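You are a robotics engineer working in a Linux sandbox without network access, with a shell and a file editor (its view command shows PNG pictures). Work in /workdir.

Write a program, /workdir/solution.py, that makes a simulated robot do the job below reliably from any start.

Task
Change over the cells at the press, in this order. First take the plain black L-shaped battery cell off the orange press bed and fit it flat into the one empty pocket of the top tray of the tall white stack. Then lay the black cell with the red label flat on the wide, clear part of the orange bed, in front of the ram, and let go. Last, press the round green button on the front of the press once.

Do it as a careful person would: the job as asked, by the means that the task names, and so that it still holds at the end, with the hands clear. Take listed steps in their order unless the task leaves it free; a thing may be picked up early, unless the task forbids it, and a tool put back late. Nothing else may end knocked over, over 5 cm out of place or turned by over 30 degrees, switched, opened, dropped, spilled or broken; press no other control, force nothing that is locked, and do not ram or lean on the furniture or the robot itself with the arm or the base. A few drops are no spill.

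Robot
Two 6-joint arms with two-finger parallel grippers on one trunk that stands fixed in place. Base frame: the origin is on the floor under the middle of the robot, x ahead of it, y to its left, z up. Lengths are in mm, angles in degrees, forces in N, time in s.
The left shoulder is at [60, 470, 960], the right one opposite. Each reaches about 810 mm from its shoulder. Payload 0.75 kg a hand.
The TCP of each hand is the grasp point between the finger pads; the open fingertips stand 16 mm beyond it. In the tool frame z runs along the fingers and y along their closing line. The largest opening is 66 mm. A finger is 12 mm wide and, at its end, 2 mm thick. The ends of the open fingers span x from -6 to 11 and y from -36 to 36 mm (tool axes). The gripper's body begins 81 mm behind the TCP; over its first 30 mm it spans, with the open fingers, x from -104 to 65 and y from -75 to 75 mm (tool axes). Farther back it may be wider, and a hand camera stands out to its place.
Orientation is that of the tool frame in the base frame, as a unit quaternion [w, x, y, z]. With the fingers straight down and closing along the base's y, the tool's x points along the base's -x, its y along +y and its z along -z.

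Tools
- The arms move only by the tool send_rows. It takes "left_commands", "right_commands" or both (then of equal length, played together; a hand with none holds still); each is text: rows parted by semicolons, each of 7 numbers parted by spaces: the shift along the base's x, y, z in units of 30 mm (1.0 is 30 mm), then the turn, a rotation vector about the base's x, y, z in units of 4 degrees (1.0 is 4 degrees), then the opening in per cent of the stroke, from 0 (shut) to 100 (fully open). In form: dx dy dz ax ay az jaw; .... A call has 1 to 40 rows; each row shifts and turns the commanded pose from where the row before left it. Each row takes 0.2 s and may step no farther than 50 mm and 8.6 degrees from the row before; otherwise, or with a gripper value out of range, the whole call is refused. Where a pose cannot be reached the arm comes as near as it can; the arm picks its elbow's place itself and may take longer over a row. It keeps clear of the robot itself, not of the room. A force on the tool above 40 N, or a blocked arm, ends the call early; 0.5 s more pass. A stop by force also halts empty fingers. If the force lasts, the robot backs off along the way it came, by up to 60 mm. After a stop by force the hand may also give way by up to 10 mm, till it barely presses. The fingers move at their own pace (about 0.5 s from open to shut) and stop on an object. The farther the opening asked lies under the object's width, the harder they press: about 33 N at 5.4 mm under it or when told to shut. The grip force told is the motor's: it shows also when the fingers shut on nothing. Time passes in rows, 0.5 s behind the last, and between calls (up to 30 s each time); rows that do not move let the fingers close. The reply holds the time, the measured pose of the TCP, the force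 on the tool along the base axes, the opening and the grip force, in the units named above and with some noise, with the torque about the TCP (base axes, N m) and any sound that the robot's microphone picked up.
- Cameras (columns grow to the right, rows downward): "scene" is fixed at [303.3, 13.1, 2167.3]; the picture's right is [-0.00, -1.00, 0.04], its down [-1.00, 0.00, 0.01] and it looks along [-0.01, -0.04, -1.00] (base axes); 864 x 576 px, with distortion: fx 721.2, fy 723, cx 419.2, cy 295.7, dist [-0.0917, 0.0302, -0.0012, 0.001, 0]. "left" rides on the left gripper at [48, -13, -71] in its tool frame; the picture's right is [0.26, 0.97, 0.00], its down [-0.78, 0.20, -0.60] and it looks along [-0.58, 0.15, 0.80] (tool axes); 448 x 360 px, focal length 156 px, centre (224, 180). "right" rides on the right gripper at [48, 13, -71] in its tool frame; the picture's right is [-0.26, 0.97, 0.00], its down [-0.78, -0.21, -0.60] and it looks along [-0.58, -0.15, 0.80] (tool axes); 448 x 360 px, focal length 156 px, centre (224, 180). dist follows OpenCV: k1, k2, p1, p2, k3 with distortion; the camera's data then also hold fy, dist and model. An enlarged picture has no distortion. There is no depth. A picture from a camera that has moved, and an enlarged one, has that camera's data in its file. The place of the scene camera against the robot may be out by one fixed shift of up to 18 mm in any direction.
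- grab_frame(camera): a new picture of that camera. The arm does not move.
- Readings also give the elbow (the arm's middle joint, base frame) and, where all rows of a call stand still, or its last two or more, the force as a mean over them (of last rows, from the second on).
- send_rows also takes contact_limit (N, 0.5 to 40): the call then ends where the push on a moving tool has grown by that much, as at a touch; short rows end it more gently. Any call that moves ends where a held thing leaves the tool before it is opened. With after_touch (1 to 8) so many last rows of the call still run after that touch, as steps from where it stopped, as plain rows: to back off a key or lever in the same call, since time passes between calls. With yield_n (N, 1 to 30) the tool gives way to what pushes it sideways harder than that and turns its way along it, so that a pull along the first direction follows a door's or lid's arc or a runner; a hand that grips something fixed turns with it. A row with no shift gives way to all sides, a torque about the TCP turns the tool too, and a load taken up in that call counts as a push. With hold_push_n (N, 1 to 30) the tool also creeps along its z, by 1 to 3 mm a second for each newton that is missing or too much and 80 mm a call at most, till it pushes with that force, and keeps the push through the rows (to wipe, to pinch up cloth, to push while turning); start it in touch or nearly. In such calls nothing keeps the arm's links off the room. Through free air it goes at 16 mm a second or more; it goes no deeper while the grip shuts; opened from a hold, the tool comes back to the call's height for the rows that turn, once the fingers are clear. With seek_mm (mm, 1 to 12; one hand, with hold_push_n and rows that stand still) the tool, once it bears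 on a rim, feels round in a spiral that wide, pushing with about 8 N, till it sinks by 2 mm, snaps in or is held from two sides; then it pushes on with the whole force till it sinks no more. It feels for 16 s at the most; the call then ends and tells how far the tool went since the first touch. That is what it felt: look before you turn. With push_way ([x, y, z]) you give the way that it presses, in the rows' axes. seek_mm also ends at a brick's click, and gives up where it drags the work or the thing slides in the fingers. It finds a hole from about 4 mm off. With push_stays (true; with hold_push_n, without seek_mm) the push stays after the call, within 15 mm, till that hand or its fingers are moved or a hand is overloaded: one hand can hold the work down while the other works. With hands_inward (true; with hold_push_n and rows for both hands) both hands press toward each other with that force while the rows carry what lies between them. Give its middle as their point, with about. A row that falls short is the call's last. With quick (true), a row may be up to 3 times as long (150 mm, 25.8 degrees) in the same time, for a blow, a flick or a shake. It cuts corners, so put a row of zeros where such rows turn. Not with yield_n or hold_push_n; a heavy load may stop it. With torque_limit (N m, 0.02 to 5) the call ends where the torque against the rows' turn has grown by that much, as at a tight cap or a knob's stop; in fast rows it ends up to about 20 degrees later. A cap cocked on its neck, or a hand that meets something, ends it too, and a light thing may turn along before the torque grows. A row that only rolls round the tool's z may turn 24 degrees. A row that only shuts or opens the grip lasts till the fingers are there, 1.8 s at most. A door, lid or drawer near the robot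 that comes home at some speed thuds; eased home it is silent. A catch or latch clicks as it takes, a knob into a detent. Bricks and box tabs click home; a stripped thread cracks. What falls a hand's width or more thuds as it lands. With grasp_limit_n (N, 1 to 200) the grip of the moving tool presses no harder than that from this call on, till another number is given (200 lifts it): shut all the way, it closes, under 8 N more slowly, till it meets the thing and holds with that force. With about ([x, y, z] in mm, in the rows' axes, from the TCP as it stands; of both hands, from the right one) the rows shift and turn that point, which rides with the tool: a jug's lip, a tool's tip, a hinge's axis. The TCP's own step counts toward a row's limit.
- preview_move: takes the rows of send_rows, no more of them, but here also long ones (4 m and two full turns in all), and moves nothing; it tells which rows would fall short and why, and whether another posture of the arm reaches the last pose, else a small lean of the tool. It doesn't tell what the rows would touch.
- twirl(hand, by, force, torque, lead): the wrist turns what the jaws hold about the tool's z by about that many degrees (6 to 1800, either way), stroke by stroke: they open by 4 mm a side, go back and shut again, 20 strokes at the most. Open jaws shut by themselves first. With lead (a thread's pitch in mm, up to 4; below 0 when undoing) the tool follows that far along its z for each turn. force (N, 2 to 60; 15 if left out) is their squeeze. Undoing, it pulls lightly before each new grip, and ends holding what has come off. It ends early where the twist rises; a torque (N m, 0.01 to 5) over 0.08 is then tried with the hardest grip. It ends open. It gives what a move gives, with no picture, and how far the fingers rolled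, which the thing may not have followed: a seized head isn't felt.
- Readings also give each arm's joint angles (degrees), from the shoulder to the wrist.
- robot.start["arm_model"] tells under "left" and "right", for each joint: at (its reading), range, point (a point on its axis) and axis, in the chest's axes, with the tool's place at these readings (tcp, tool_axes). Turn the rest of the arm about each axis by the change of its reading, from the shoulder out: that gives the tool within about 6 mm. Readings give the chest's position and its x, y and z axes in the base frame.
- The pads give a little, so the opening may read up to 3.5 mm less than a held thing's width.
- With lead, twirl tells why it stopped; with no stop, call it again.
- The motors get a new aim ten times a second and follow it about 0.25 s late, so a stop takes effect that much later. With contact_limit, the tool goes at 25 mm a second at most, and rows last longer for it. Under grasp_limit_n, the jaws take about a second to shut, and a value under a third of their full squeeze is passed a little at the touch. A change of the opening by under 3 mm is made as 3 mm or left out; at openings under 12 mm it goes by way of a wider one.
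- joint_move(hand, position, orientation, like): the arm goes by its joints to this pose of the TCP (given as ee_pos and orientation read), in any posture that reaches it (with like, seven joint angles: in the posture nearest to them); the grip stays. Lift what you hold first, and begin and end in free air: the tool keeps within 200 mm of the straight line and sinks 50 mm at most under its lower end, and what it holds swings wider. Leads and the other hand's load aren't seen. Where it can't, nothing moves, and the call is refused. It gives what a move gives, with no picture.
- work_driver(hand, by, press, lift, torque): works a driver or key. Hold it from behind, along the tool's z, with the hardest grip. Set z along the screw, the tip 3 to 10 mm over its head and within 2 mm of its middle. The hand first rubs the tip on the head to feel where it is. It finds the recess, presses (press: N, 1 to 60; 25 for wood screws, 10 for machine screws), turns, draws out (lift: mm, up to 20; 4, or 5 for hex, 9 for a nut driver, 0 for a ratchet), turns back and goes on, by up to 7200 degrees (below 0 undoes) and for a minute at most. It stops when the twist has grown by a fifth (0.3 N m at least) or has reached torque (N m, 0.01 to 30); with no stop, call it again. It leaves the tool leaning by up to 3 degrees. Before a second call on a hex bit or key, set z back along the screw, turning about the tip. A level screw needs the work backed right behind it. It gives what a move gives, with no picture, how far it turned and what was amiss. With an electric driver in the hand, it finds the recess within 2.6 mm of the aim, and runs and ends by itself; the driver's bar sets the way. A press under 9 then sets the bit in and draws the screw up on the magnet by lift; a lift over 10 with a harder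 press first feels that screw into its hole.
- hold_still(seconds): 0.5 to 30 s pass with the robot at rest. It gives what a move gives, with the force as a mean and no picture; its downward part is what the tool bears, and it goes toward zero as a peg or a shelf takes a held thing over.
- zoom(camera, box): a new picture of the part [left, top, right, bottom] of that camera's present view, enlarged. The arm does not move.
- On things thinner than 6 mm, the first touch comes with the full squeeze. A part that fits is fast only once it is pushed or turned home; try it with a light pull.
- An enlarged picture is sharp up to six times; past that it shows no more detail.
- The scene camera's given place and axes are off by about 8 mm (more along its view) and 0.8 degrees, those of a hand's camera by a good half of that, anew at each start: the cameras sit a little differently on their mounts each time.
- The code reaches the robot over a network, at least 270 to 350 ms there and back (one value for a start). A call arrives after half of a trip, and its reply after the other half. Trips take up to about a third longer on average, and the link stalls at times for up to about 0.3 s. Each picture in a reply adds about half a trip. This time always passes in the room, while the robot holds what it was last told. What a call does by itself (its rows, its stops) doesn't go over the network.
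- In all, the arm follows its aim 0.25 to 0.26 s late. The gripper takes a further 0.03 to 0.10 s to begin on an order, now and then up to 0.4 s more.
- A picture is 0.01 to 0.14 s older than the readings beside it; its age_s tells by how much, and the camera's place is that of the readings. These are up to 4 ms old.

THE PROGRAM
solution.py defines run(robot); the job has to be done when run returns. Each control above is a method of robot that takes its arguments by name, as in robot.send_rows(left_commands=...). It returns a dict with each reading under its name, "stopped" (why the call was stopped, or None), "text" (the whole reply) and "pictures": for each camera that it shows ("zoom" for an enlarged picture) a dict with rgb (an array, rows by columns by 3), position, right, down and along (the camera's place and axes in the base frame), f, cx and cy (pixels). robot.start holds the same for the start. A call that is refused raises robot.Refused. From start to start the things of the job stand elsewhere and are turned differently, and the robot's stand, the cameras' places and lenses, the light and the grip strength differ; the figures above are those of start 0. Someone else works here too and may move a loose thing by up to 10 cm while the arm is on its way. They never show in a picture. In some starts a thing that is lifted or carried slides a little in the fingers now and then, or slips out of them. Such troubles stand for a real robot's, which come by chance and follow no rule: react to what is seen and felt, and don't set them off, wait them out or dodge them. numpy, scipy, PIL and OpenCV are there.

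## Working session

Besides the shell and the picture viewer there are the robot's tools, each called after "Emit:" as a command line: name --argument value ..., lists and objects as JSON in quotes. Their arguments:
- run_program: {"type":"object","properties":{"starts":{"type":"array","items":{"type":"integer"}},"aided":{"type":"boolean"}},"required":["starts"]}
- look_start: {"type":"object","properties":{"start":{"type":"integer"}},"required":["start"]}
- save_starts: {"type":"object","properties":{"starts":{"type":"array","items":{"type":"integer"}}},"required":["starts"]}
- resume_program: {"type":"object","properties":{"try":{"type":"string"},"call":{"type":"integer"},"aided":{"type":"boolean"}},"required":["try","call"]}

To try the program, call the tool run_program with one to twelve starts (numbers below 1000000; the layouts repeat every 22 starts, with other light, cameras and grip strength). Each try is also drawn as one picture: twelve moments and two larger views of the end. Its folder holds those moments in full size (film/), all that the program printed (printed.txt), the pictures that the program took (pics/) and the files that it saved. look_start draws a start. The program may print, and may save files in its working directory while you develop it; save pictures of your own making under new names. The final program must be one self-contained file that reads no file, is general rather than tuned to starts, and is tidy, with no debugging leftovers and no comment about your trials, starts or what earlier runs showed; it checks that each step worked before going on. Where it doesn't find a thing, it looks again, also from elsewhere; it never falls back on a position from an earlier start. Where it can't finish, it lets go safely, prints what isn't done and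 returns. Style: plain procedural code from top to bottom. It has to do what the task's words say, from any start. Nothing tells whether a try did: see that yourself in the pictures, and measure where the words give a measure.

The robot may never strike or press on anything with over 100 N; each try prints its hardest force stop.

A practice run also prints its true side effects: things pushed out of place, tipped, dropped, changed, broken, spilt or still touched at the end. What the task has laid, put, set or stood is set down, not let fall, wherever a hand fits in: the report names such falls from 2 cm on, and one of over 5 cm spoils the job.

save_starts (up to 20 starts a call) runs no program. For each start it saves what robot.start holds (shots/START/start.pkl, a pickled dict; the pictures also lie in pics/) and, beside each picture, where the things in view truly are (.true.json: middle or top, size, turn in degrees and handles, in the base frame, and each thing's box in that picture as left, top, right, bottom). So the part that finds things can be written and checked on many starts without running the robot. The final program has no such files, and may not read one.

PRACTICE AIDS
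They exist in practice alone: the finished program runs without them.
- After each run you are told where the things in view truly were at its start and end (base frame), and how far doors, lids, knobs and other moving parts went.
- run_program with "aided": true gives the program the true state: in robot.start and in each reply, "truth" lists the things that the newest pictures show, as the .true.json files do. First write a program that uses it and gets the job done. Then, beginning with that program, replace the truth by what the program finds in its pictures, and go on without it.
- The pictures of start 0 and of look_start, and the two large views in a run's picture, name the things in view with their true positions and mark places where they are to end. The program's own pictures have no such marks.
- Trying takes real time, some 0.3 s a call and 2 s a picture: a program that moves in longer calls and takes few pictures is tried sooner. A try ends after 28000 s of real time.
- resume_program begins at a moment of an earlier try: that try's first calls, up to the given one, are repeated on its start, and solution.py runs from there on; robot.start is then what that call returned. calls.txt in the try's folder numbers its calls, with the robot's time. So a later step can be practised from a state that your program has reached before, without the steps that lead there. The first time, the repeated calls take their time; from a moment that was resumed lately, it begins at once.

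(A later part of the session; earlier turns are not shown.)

View /workdir/v/m0.png

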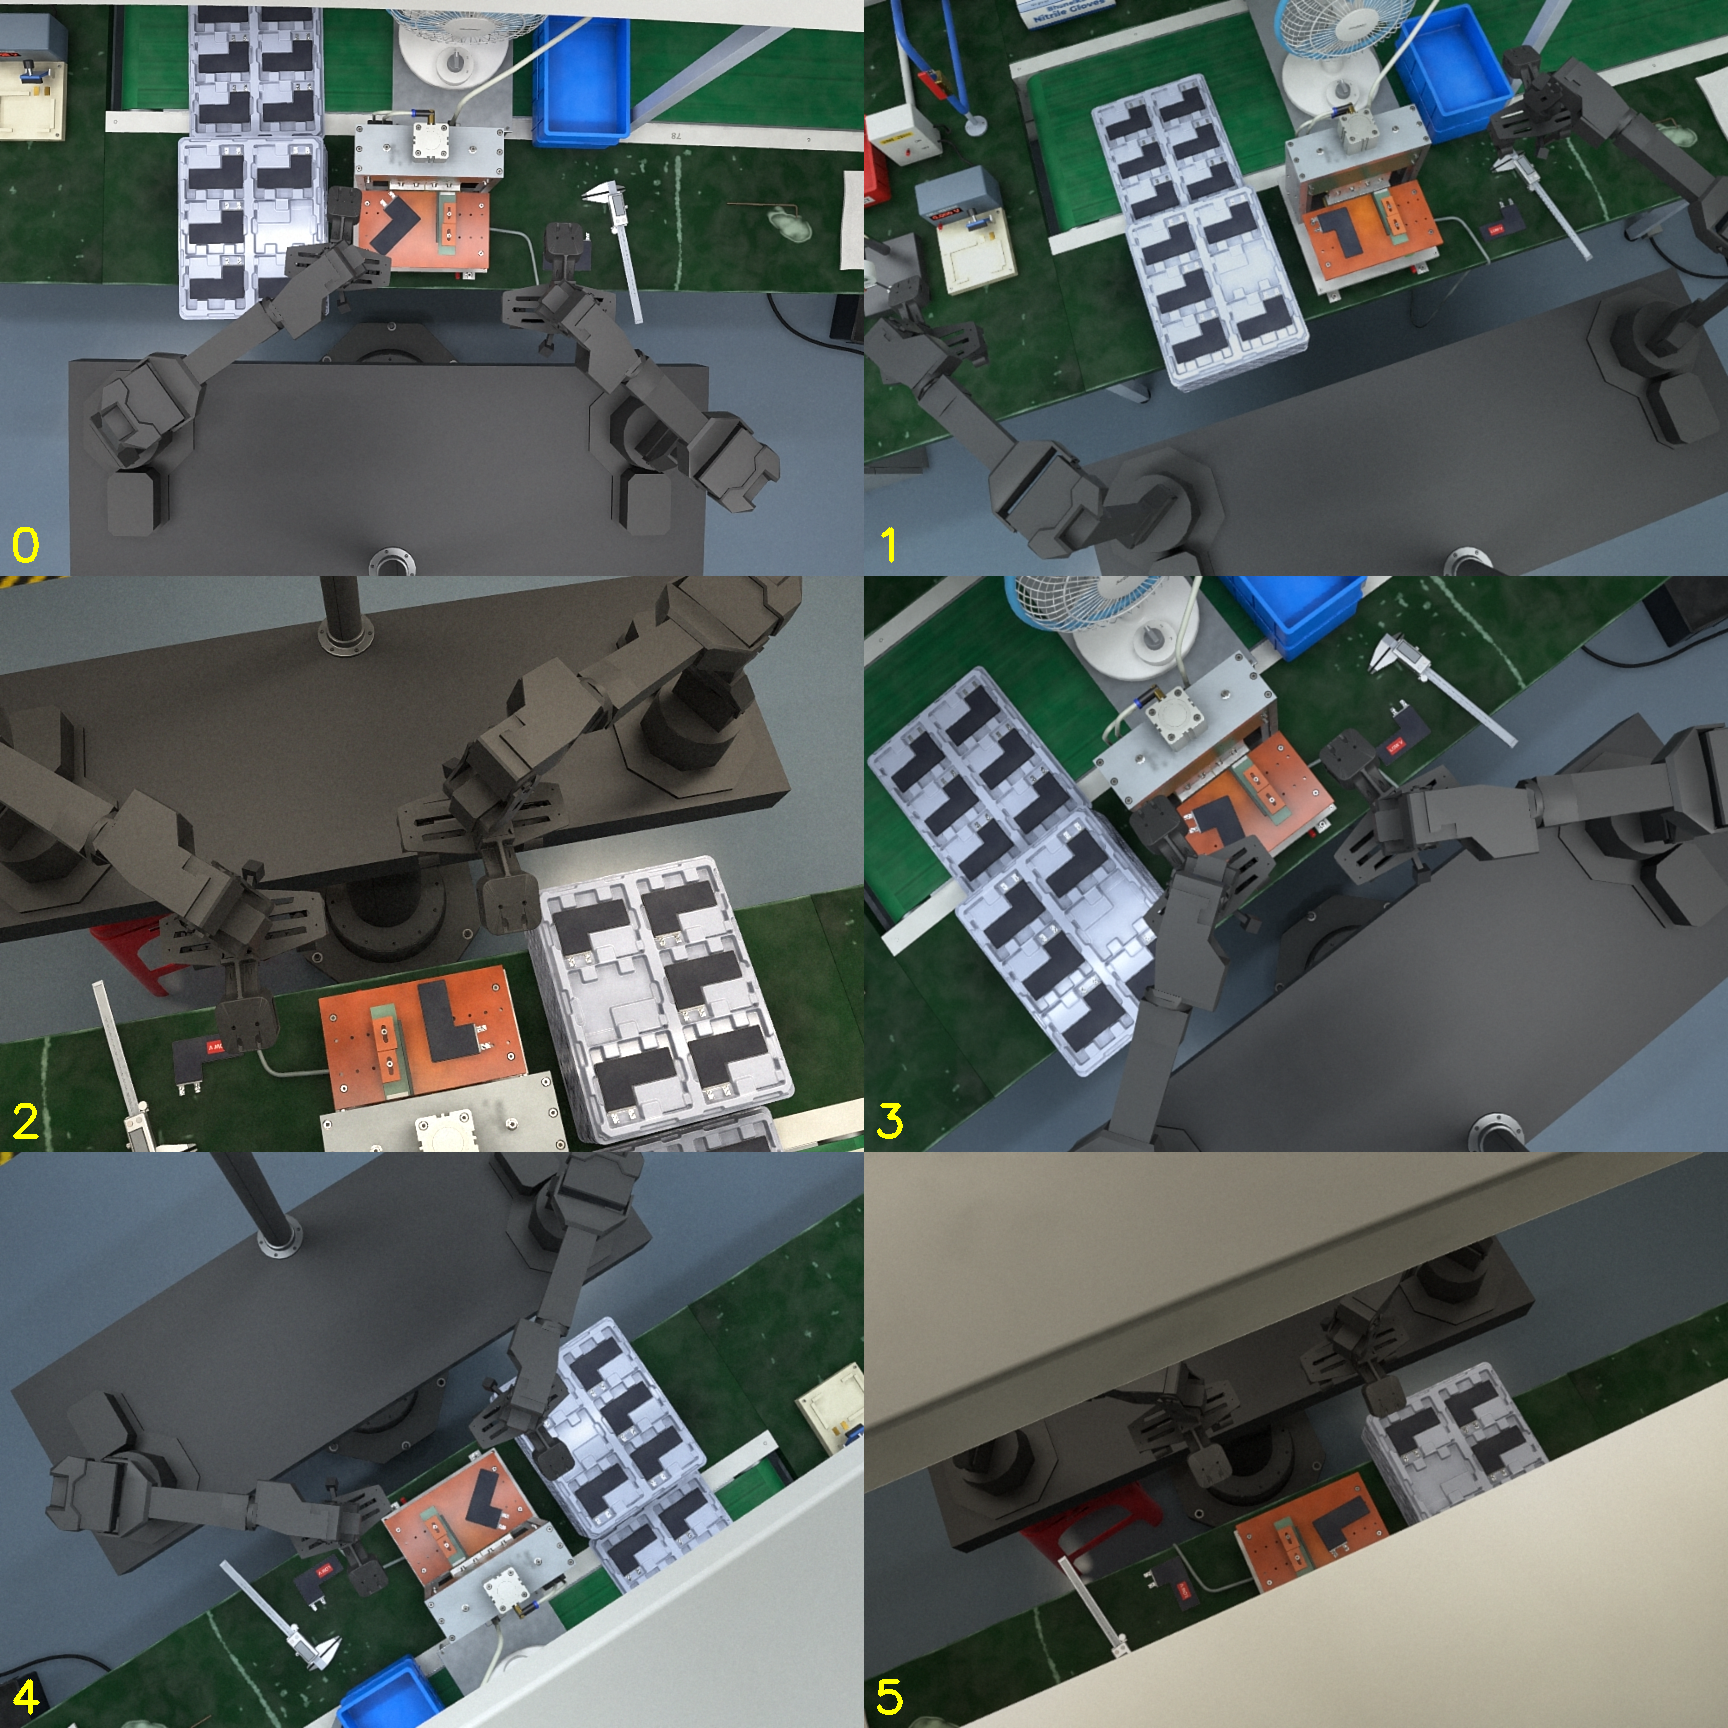

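View /workdir/v/m1.png

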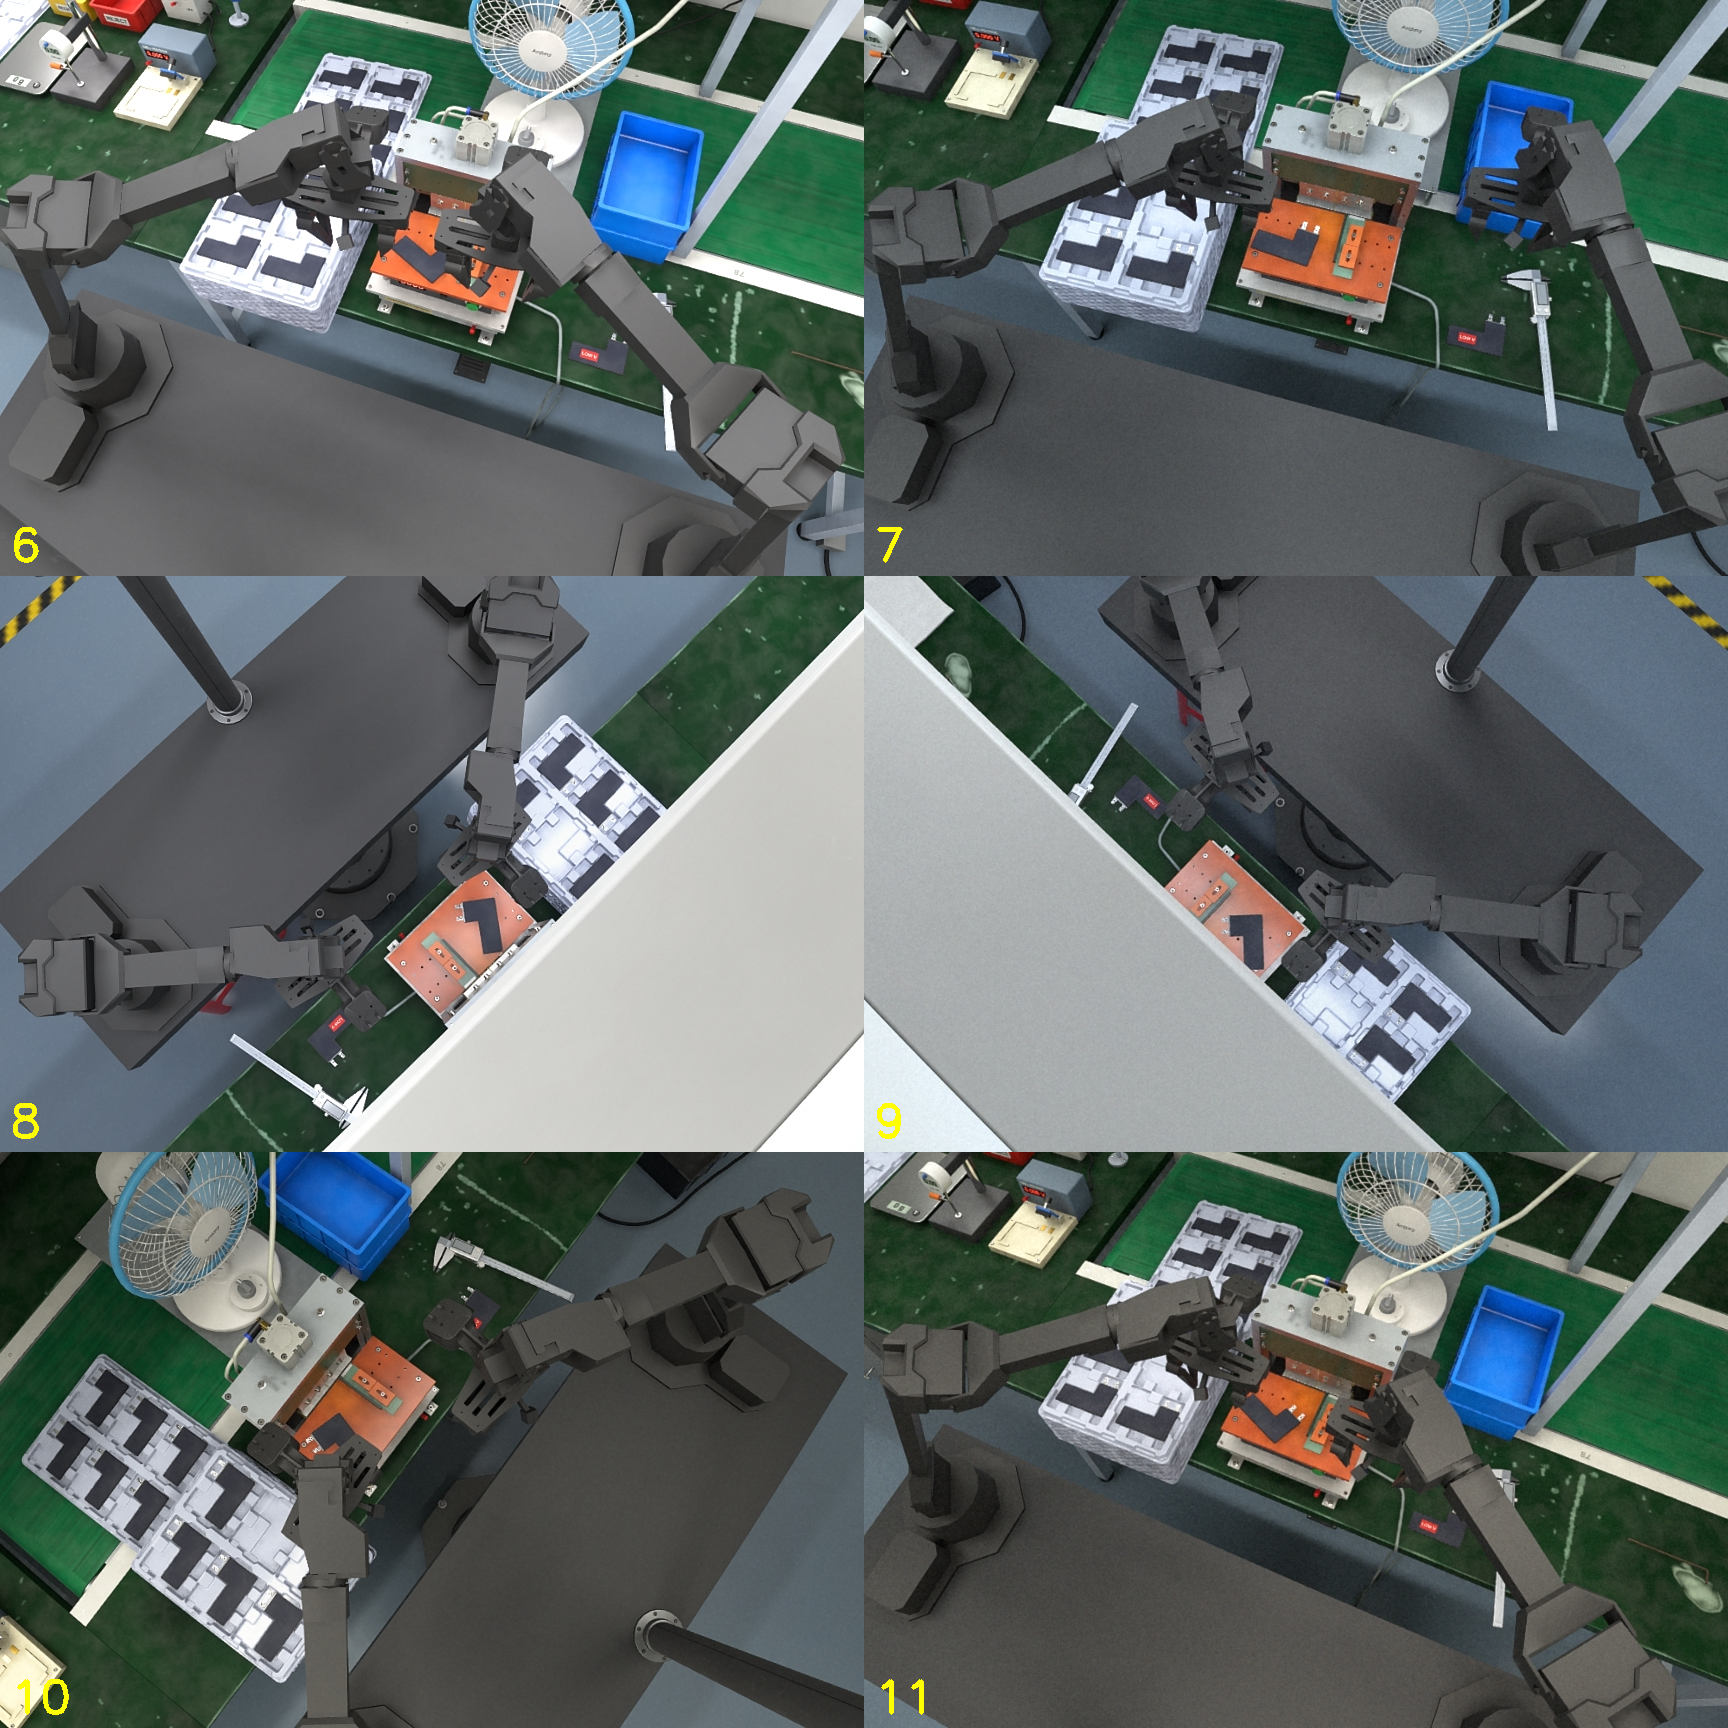

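View /workdir/v/m2.png

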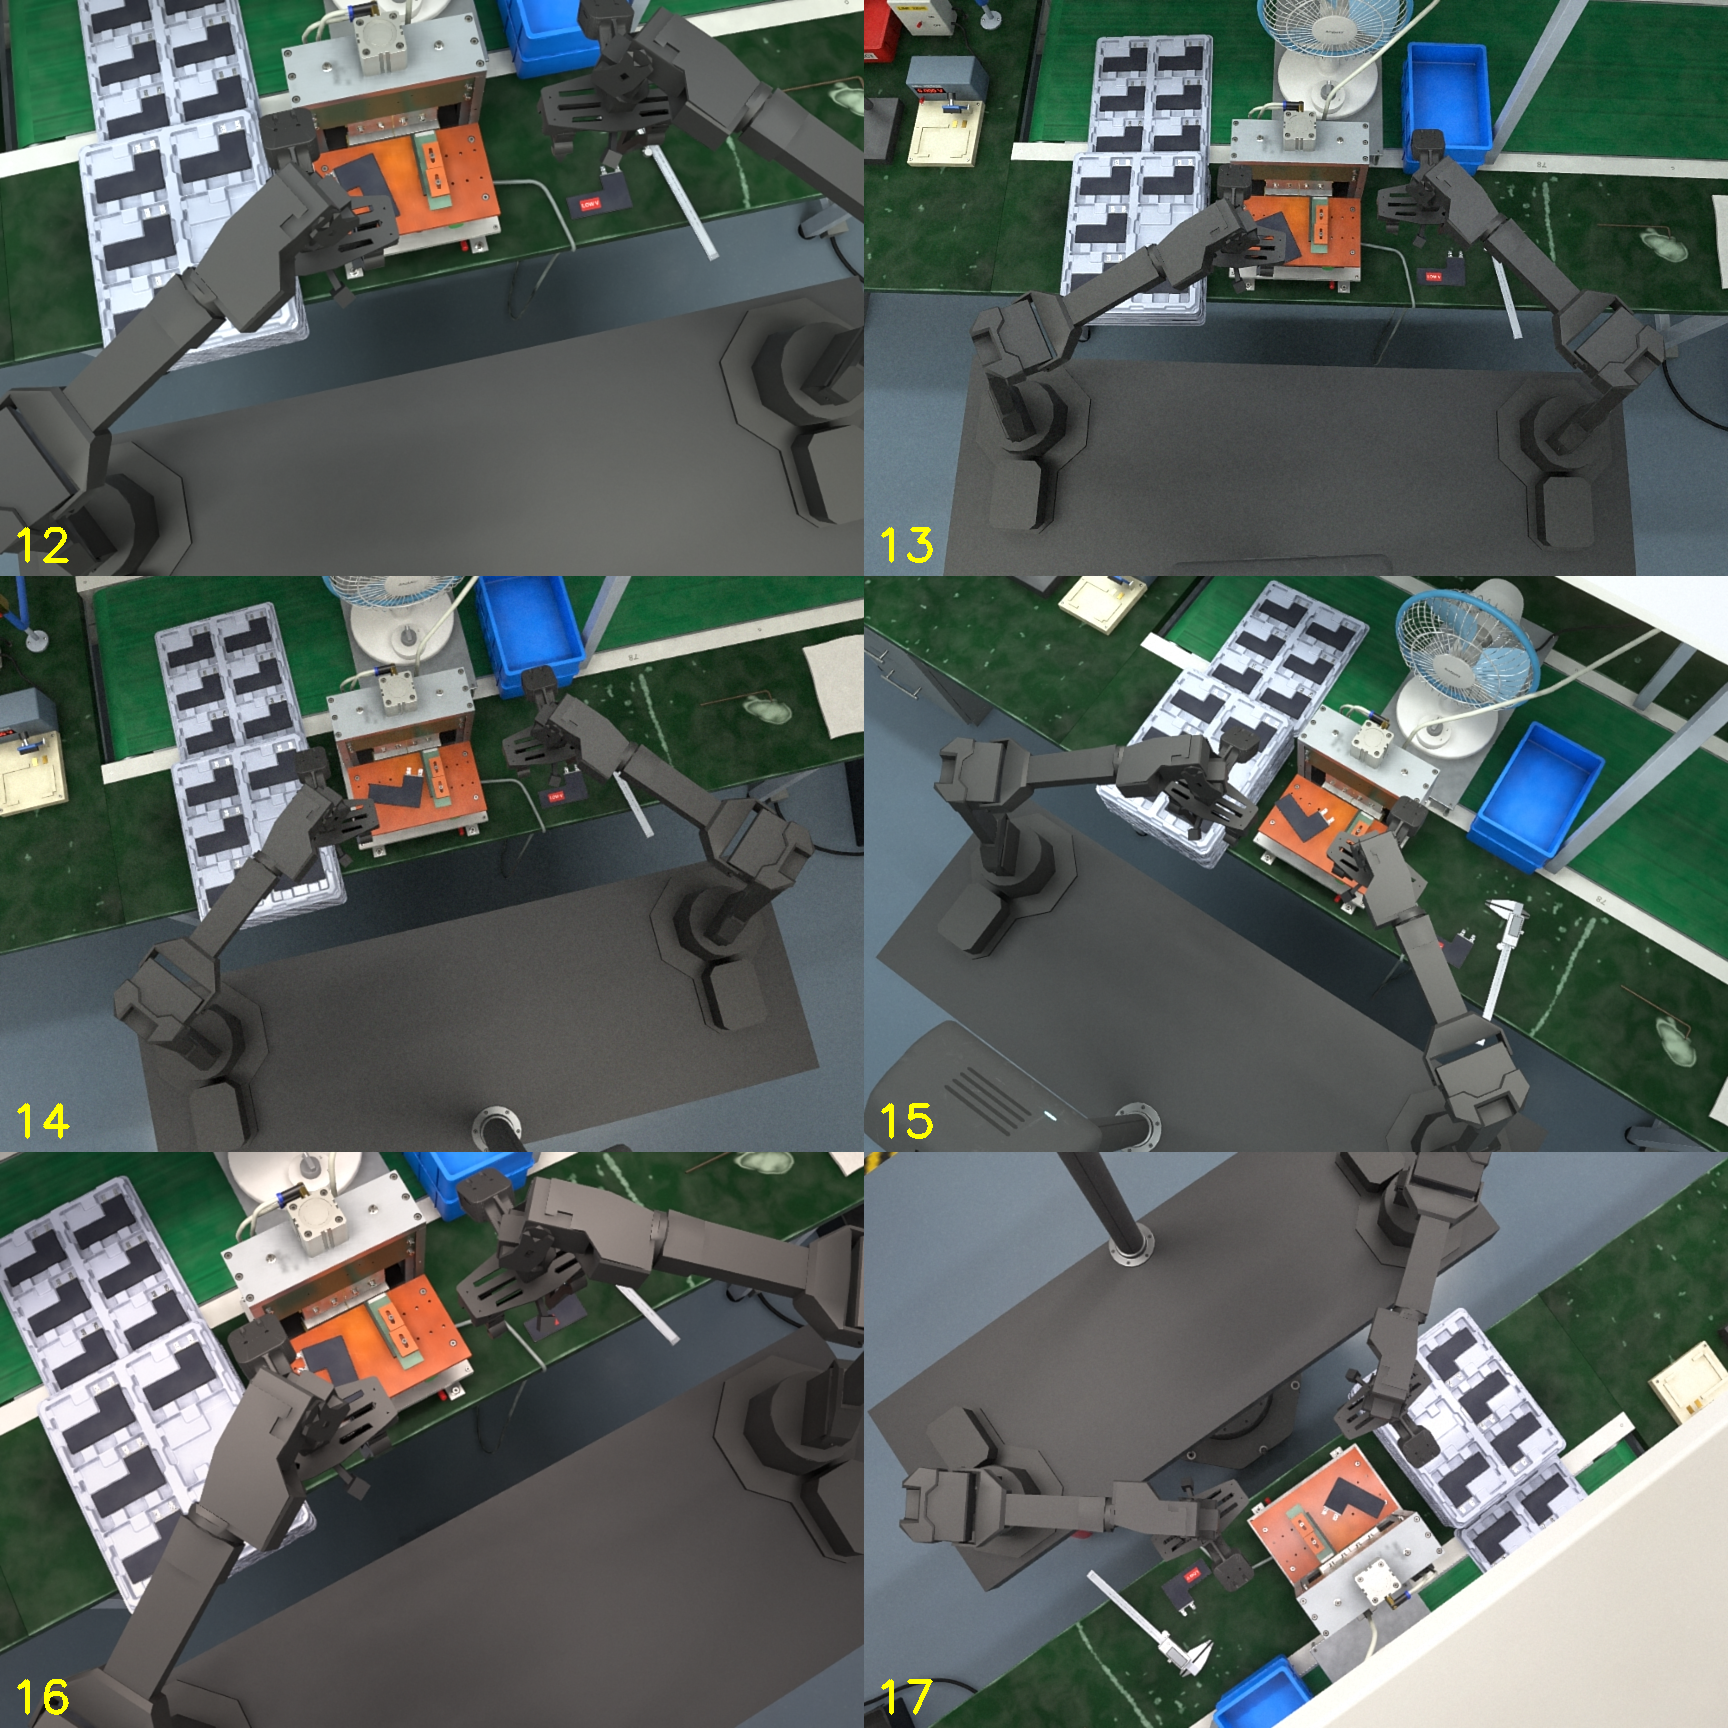

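View /workdir/v/m3.png

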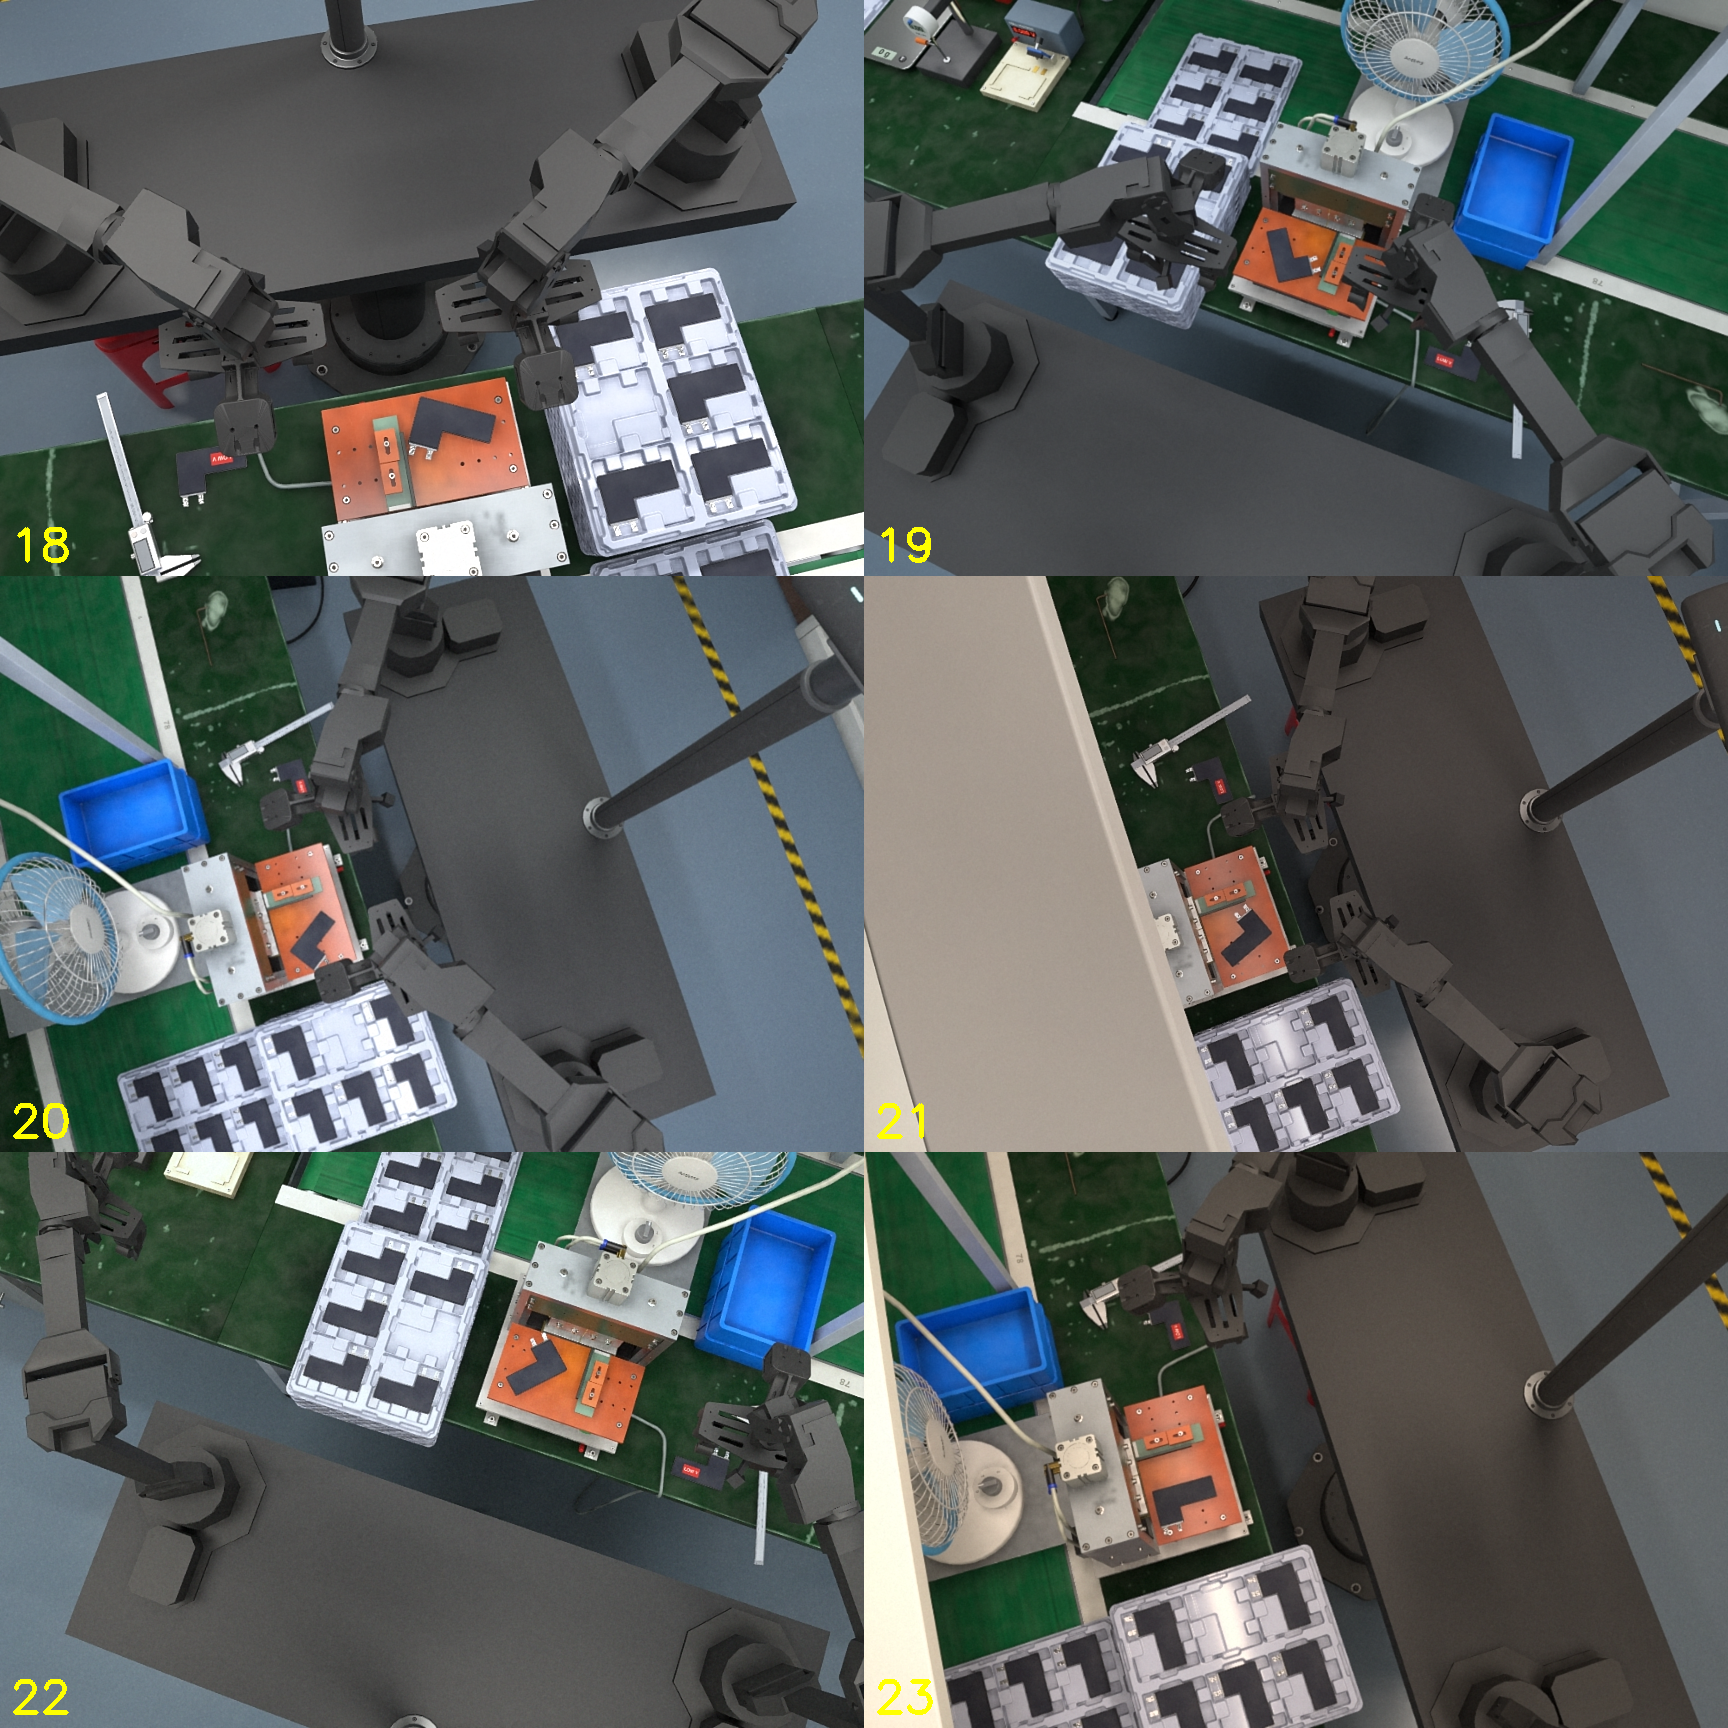

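```bash
cd /workdir; cat > solution.py <<'E'
import numpy as np, pickle
from scipy.spatial.transform import Rotation as Rot
def quat2R(q): return Rot.from_quat([q[1],q[2],q[3],q[0]]).as_matrix()
def proj(c,P):
    d=np.array(P)-c['position']; x,y,z=d@c['right'],d@c['down'],d@c['along']
    return c['cx']+c['f']*x/z, c['cy']+c['f']*y/z
def rows(dp,dr,jaw,step=30,astep=7):
    n=int(max(1,np.ceil(np.linalg.norm(dp)/step),np.ceil(np.linalg.norm(dr)/astep)))
    r=' '.join(f'{v:.4f}' for v in list(np.array(dp)/30/n)+list(np.array(dr)/4/n))+f' {jaw}'
    return ';'.join([r]*n)
def run(robot):
    s=robot.start
    c=s['pictures']['scene']
    for P,h in (([425,-30,875],80),([429,201,860],50),([426,263,860],130),([390,-340,762],45),([433,13,877],45)):
        u,v=proj(c,P)
        r=robot.zoom(camera='scene',box=[int(u-h*1.5),int(v-h),int(u+h*1.5),int(v+h)])
        p=r['pictures']['zoom']
        print({k:(v if k!='rgb' else v.shape) for k,v in p.items()})
        print(r['text'])
    r=robot.send_rows(left_commands=rows([0,-400,0],[0,0,0],100))
    print(r['text'], list(r['pictures']))
    for k in range(3):
        r=robot.send_rows(left_commands=rows([0,0,0],[0,0,0],100))
        print(r['left_ee_pos'],r['left_orientation'],r['clock'])
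    r=robot.send_rows(left_commands=rows([50,-70,-50],[0,0,0],100))
    print(r['left_ee_pos'],r['left_orientation'],r['clock'])
    r=robot.grab_frame(camera='left')
    print(r['text'], list(r['pictures']))
    r=robot.zoom(camera='left',box=[0,0,448,360])
    p=r['pictures']['zoom']
    print({k:(v if k!='rgb' else v.shape) for k,v in p.items()},r['clock'])
    r=robot.zoom(camera='left',box=[112,60,336,240])
    p=r['pictures']['zoom']
    print({k:(v if k!='rgb' else v.shape) for k,v in p.items()},r['clock'])
    for j in (60,30,0):
        r=robot.send_rows(left_commands=rows([0,0,0],[0,0,0],j))
        print(r['left_grip_width'],r['left_gripper_force'],r['clock'])
        r=robot.zoom(camera='left',box=[0,0,448,360])
    r=robot.preview_move(left_commands=rows([0,-200,0],[0,0,170],100))
    print(r['text'])
E
```

```text
(no output)
```

Emit:
run_program --starts '[1]' --aided true

```text
start 1: the program crashed; ended at 12 s after 12 calls; force stops 0; side effects: none; picture: runs/003_start1/film.png
truly, at the start (base frame, mm): battery cell middle [433.0, 13.0, 877.0], turned -1.0 degrees; top tray middle right pocket top [429.0, 201.0, 860.0], turned -89.0 degrees; red-flagged battery cell middle [390.0, -340.0, 762.0], turned -90.0 degrees; orange press bed top [425.0, -2.0, 875.0], turned -90.0 degrees; press ram middle [529.0, -50.0, 931.0], slid to 0.0 (shut 0.0, open 10.0); cell tabs middle [427.0, -371.0, 762.0], turned to -0.0 degrees (shut 0.0, open 20.0); caliper thumb wheel middle [439.0, -434.0, 766.0], turned to 38.2 degrees (shut 0.0, open 360.0); caliper slider middle [483.0, -436.0, 769.0], slid to 4.0 (shut 0.0, open 190.0); press power switch middle [348.0, -120.0, 789.0], turned to 22.0 degrees (shut -22.0, open 22.0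); digital caliper middle [393.0, -440.0, 763.0], turned -167.0 degrees; parts bin middle [718.0, -344.0, 854.0], turned -90.0 degrees; gauge zero key middle [620.0, 900.0, 921.0], slid to -0.0 (shut 0.0, open 2.0); cell tabs middle [464.0, 50.0, 878.0], turned to 18.0 degrees (shut 0.0, open 20.0); desk fan vanes middle [763.0, -105.0, 1075.0], turned to 0.0 degrees (shut 0.0, open 180.0); parts bin middle [718.0, -344.0, 792.0], turned -90.0 degrees; battery cell middle [426.0, 325.0, 862.0], turned -88.0 degrees
truly, at the end (base frame, mm): battery cell middle [433.0, 13.0, 877.0], turned -1.0 degrees; top tray middle right pocket top [429.0, 201.0, 860.0], turned -89.0 degrees; red-flagged battery cell middle [390.0, -340.0, 762.0], turned -90.0 degrees; orange press bed top [425.0, -2.0, 875.0], turned -90.0 degrees; cell tabs middle [368.0, 169.0, 863.0], turned to 12.7 degrees (shut 0.0, open 20.0); cell tray middle [426.0, 263.0, 861.0], turned -89.0 degrees; cell tray middle [426.0, 263.0, 852.0], turned -89.0 degrees; battery cell middle [330.0, 199.0, 862.0], turned -89.0 degrees; cell tray middle [426.0, 263.0, 842.0], turned -89.0 degrees; cell tabs middle [364.0, 293.0, 863.0], turned to 17.4 degrees (shut 0.0, open 20.0); cell tabs middle [463.0, 295.0, 863.0], turned to 17.4 degrees (shut 0.0, open 20.0); cell tray middle [426.0, 263.0, 833.0], turned -89.0 degrees; battery cell middle [528.0, 203.0, 862.0], turned -89.0 degrees; battery cell middle [426.0, 325.0, 862.0], turned -88.0 degrees; cell tray middle [426.0, 263.0, 823.0], turned -89.0 degrees; cell tray middle [426.0, 263.0, 814.0], turned -89.0 degrees
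truly, parts that move: press ram slides from 0 (shut) to 10 (open) mm: 0 at the start, 0 to 0 on the way, 0 at the end; cell tabs turns from 0 (shut) to 20 (open) degrees: -0 at the start, -0 to -0 on the way, -0 at the end; caliper thumb wheel turns from 0 (shut) to 360 (open) degrees: 38.2 at the start, 38.2 to 38.2 on the way, 38.2 at the end; caliper slider slides from 0 (shut) to 190 (open) mm: 4 at the start, 4 to 4 on the way, 4 at the end; press power switch turns from -22 (shut) to 22 (open) degrees: 22 at the start, 22 to 22 on the way, 22 at the end; gauge zero key slides from 0 (shut) to 2 (open) mm: -0 at the start, -0 to -0 on the way, -0 at the end; cell tabs turns from 0 (shut) to 20 (open) degrees: 18 at the start, 18 to 18 on the way, 18 at the end; desk fan vanes turns from 0 (shut) to 180 (open) degrees: 0 at the start, 0 to 0 on the way, 0 at the end
7, -0.9636]), 'f': 3625.4, 'cx': 629.6, 'cy': 452.6, 'age_s': 0.023, 'rgb': (576, 864, 3)}
5.74 times; it has an f, cx and cy of its own
{'position': array([  64.7,  252.1, 1975. ]), 'right': array([-0.3057, -0.9521,  0.    ]), 'down': array([-0.9175,  0.2946, -0.2672]), 'along': array([ 0.2544, -0.0817, -0.9636]), 'f': 1375.4, 'cx': 581.1, 'cy': 324.6, 'age_s': 0.024, 'rgb': (576, 864, 3)}
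2.18 times; it has an f, cx and cy of its own
{'position': array([  64.7,  252.1, 1975. ]), 'right': array([-0.3057, -0.9521,  0.    ]), 'down': array([-0.9175,  0.2946, -0.2672]), 'along': array([ 0.2544, -0.0817, -0.9636]), 'f': 3895.2, 'cx': -978.1, 'cy': 742.1, 'age_s': 0.033, 'rgb': (576, 864, 3)}
6.17 times; it has an f, cx and cy of its own
{'position': array([  64.7,  252.1, 1975. ]), 'right': array([-0.3057, -0.9521,  0.    ]), 'down': array([-0.9175,  0.2946, -0.2672]), 'along': array([ 0.2544, -0.0817, -0.9636]), 'f': 4021.0, 'cx': 39.5, 'cy': 687.6, 'age_s': 0.035, 'rgb': (576, 864, 3)}
6.37 times; it has an f, cx and cy of its own
clock: 6.1
left_ee_pos: [360.2, 273.5, 1032.8]
left_orientation: [-0.013, 0.0, 1.0, 0.0]
left_contact_force: [-10.5, 7.0, -7.6]
left_moment: [-0.1, -0.4, -0.06]
left_grip_width: 66.0
left_gripper_force: 0.1
left_joint angles: [32.7, 1.0, 0.0, 94.1, 0.8, 86.3, 32.6]
left_elbow: [113.9, 435.0, 1259.2]
right_ee_pos: [429.1, -293.7, 1045.0]
right_orientation: [-0.005, -0.001, 1.0, -0.003]
right_contact_force: [2.5, 0.9, 2.2]
right_moment: [-0.16, 0.19, 0.03]
right_grip_width: 66.0
right_gripper_force: 0.0
right_joint angles: [25.5, 10.1, 0.0, 79.9, 0.0, 90.7, 25.4]
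right_elbow: [160.1, -422.1, 1245.0]
left joints allow a turn about the tool's z of: [200.0, -140.0]
chest position: [0.1, 0.1, 959.9]
chest axes: [[1.0, 0.0, 0.0], [0.0, 1.0, 0.0], [0.0, 0.0, 1.0]] []
[360.1, 271.9, 1033.7] [-0.013, 0.0, 1.0, 0.0] 7.1
[360.2, 271.7, 1033.9] [-0.013, 0.001, 1.0, 0.0] 8.1
[360.3, 271.6, 1034.1] [-0.012, 0.001, 1.0, 0.0] 9.2
[408.5, 204.5, 982.1] [-0.017, 0.0, 1.0, 0.003] 10.8
taken ['left']
Traceback (most recent call last):
  File "solution.py", line 31, in run
    print({k:(v if k!='rgb' else v.shape) for k,v in p.items()},r['clock'])
                                                                ~^^^^^^^^^
KeyError: 'clock'
```

```bash
cd /workdir; ls runs/003_start1 runs/003_start1/*/; cat runs/003_start1/calls.txt | cut -c1-200; python3 -c "
import cv2,glob,numpy as np
f=sorted(glob.glob('runs/003_start1/pics/*zoom*.png'));print(f)
ims=[cv2.imread(x) for x in f]
print([i.shape for i in ims])
cv2.imwrite('v/a.png',np.vstack([np.hstack([ims[0],ims[1]]),np.hstack([ims[3],ims[4]])]))
"
```

```text
runs/003_start1:
calls.txt
film
film.png
pics
printed.txt
solution.py

runs/003_start1/film/:
00_0s.png
01_0s.png
02_6s.png
03_6s.png
04_6s.png
05_6s.png
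06_11s.png
07_11s.png
08_11s.png
09_11s.png
10_12s.png
11_12s.png

runs/003_start1/pics/:
000_left.json
000_left.png
000_right.json
000_right.png
000_scene.json
000_scene.png
001_zoom.json
001_zoom.png
002_zoom.json
002_zoom.png
003_zoom.json
003_zoom.png
004_zoom.json
004_zoom.png
005_zoom.json
005_zoom.png
012_left.json
012_left.png
014_zoom.json
014_zoom.png
1 0.2 s zoom
2 0.7 s zoom
3 1.2 s zoom
4 1.8 s zoom
5 2.2 s zoom
6 6.1 s send_rows
7 7.1 s send_rows
8 8.1 s send_rows
9 9.2 s send_rows
10 10.8 s send_rows
11 11.1 s grab_frame
12 11.6 s zoom
['runs/003_start1/pics/001_zoom.png', 'runs/003_start1/pics/002_zoom.png', 'runs/003_start1/pics/003_zoom.png', 'runs/003_start1/pics/004_zoom.png', 'runs/003_start1/pics/005_zoom.png', 'runs/003_start1/pics/014_zoom.png']
[(576, 864, 3), (576, 864, 3), (576, 864, 3), (576, 864, 3), (576, 864, 3), (360, 448, 3)]
```

View /workdir/v/a.png

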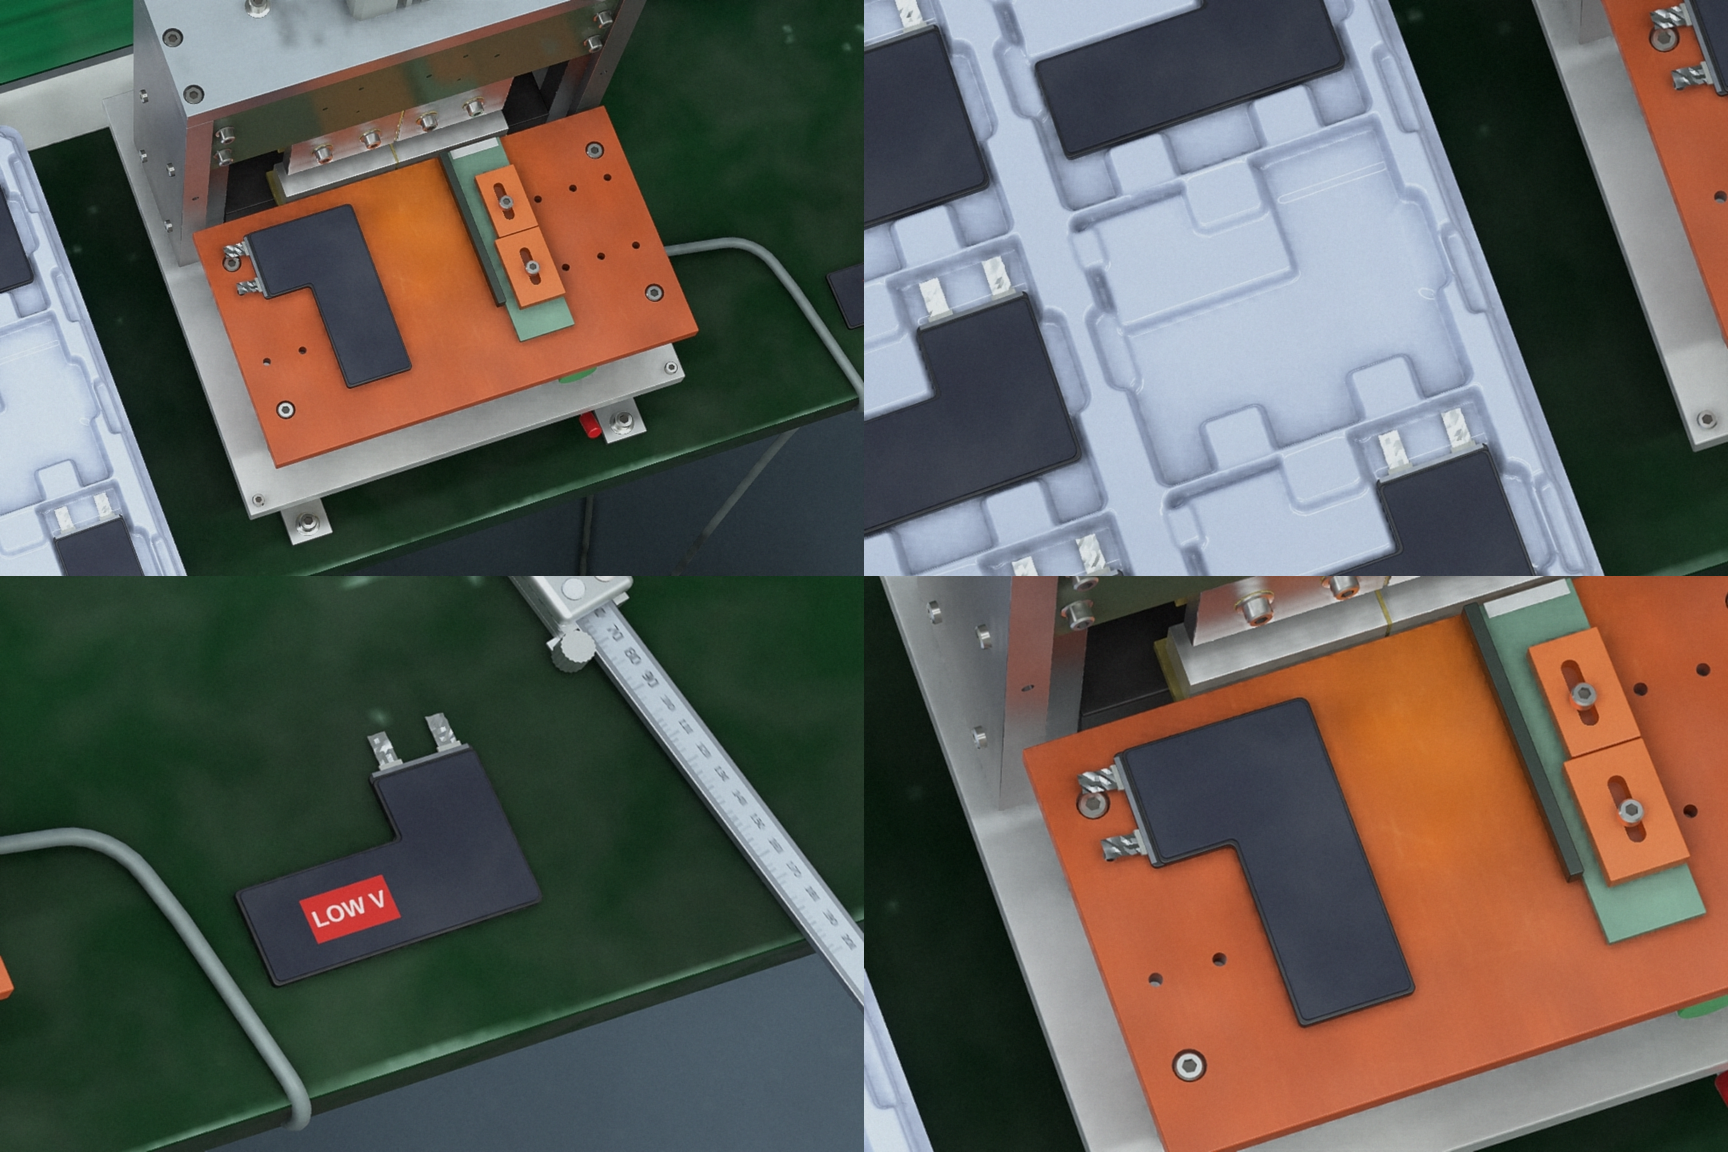

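```bash
cd /workdir; cat > solution.py <<'E'
import numpy as np, pickle
from scipy.spatial.transform import Rotation as Rot
def quat2R(q): return Rot.from_quat([q[1],q[2],q[3],q[0]]).as_matrix()
def proj(c,P):
    d=np.array(P)-c['position']; x,y,z=d@c['right'],d@c['down'],d@c['along']
    return c['cx']+c['f']*x/z, c['cy']+c['f']*y/z
def rows(dp,dr,jaw,step=30,astep=7):
    n=int(max(1,np.ceil(np.linalg.norm(dp)/step),np.ceil(np.linalg.norm(dr)/astep)))
    r=' '.join(f'{v:.4f}' for v in list(np.array(dp)/30/n)+list(np.array(dr)/4/n))+f' {jaw}'
    return ';'.join([r]*n)
def run(robot):
    s=robot.start
    c=s['pictures']['scene']
    def sz(P,h):
        u,v=proj(c,P)
        return robot.zoom(camera='scene',box=[int(u-h*1.5),int(v-h),int(u+h*1.5),int(v+h)])
    r=robot.send_rows(left_commands=rows([50,-470,-50],[0,0,0],100))
    print(r['left_ee_pos'],r['left_orientation'],r['clock'])
    r=robot.zoom(camera='left',box=[0,0,448,360]); print(r.keys())
    r=robot.zoom(camera='left',box=[112,60,336,240])
    sz([410,200,1050],100)
    for j in (50,0):
        r=robot.send_rows(left_commands=rows([0,0,0],[0,0,0],j))
        print(r['left_grip_width'],r['left_gripper_force'],r['clock'])
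        r=robot.zoom(camera='left',box=[0,0,448,360])
    r=robot.preview_move(left_commands=rows([0,-100,0],[0,0,170],100))
    print(r['text'])
    r=robot.send_rows(left_commands=rows([0,0,0],[0,-80,0],100))
    print(r['text'])
    sz([350,200,980],100)
    r=robot.send_rows(left_commands=rows([0,0,0],[90,0,0],100))
    print(r['text'])
    sz([350,200,980],100)
    # right hand: look at the front of the press
    r=robot.send_rows(right_commands=rows([-140,170,-60],[0,0,0],100)+';'+rows([0,0,-70],[0,-30,0],100))
    print(r['text'])
    r=robot.zoom(camera='right',box=[0,0,448,360])
    r=robot.zoom(camera='right',box=[112,20,336,200])
E
```

```text
(no output)
```

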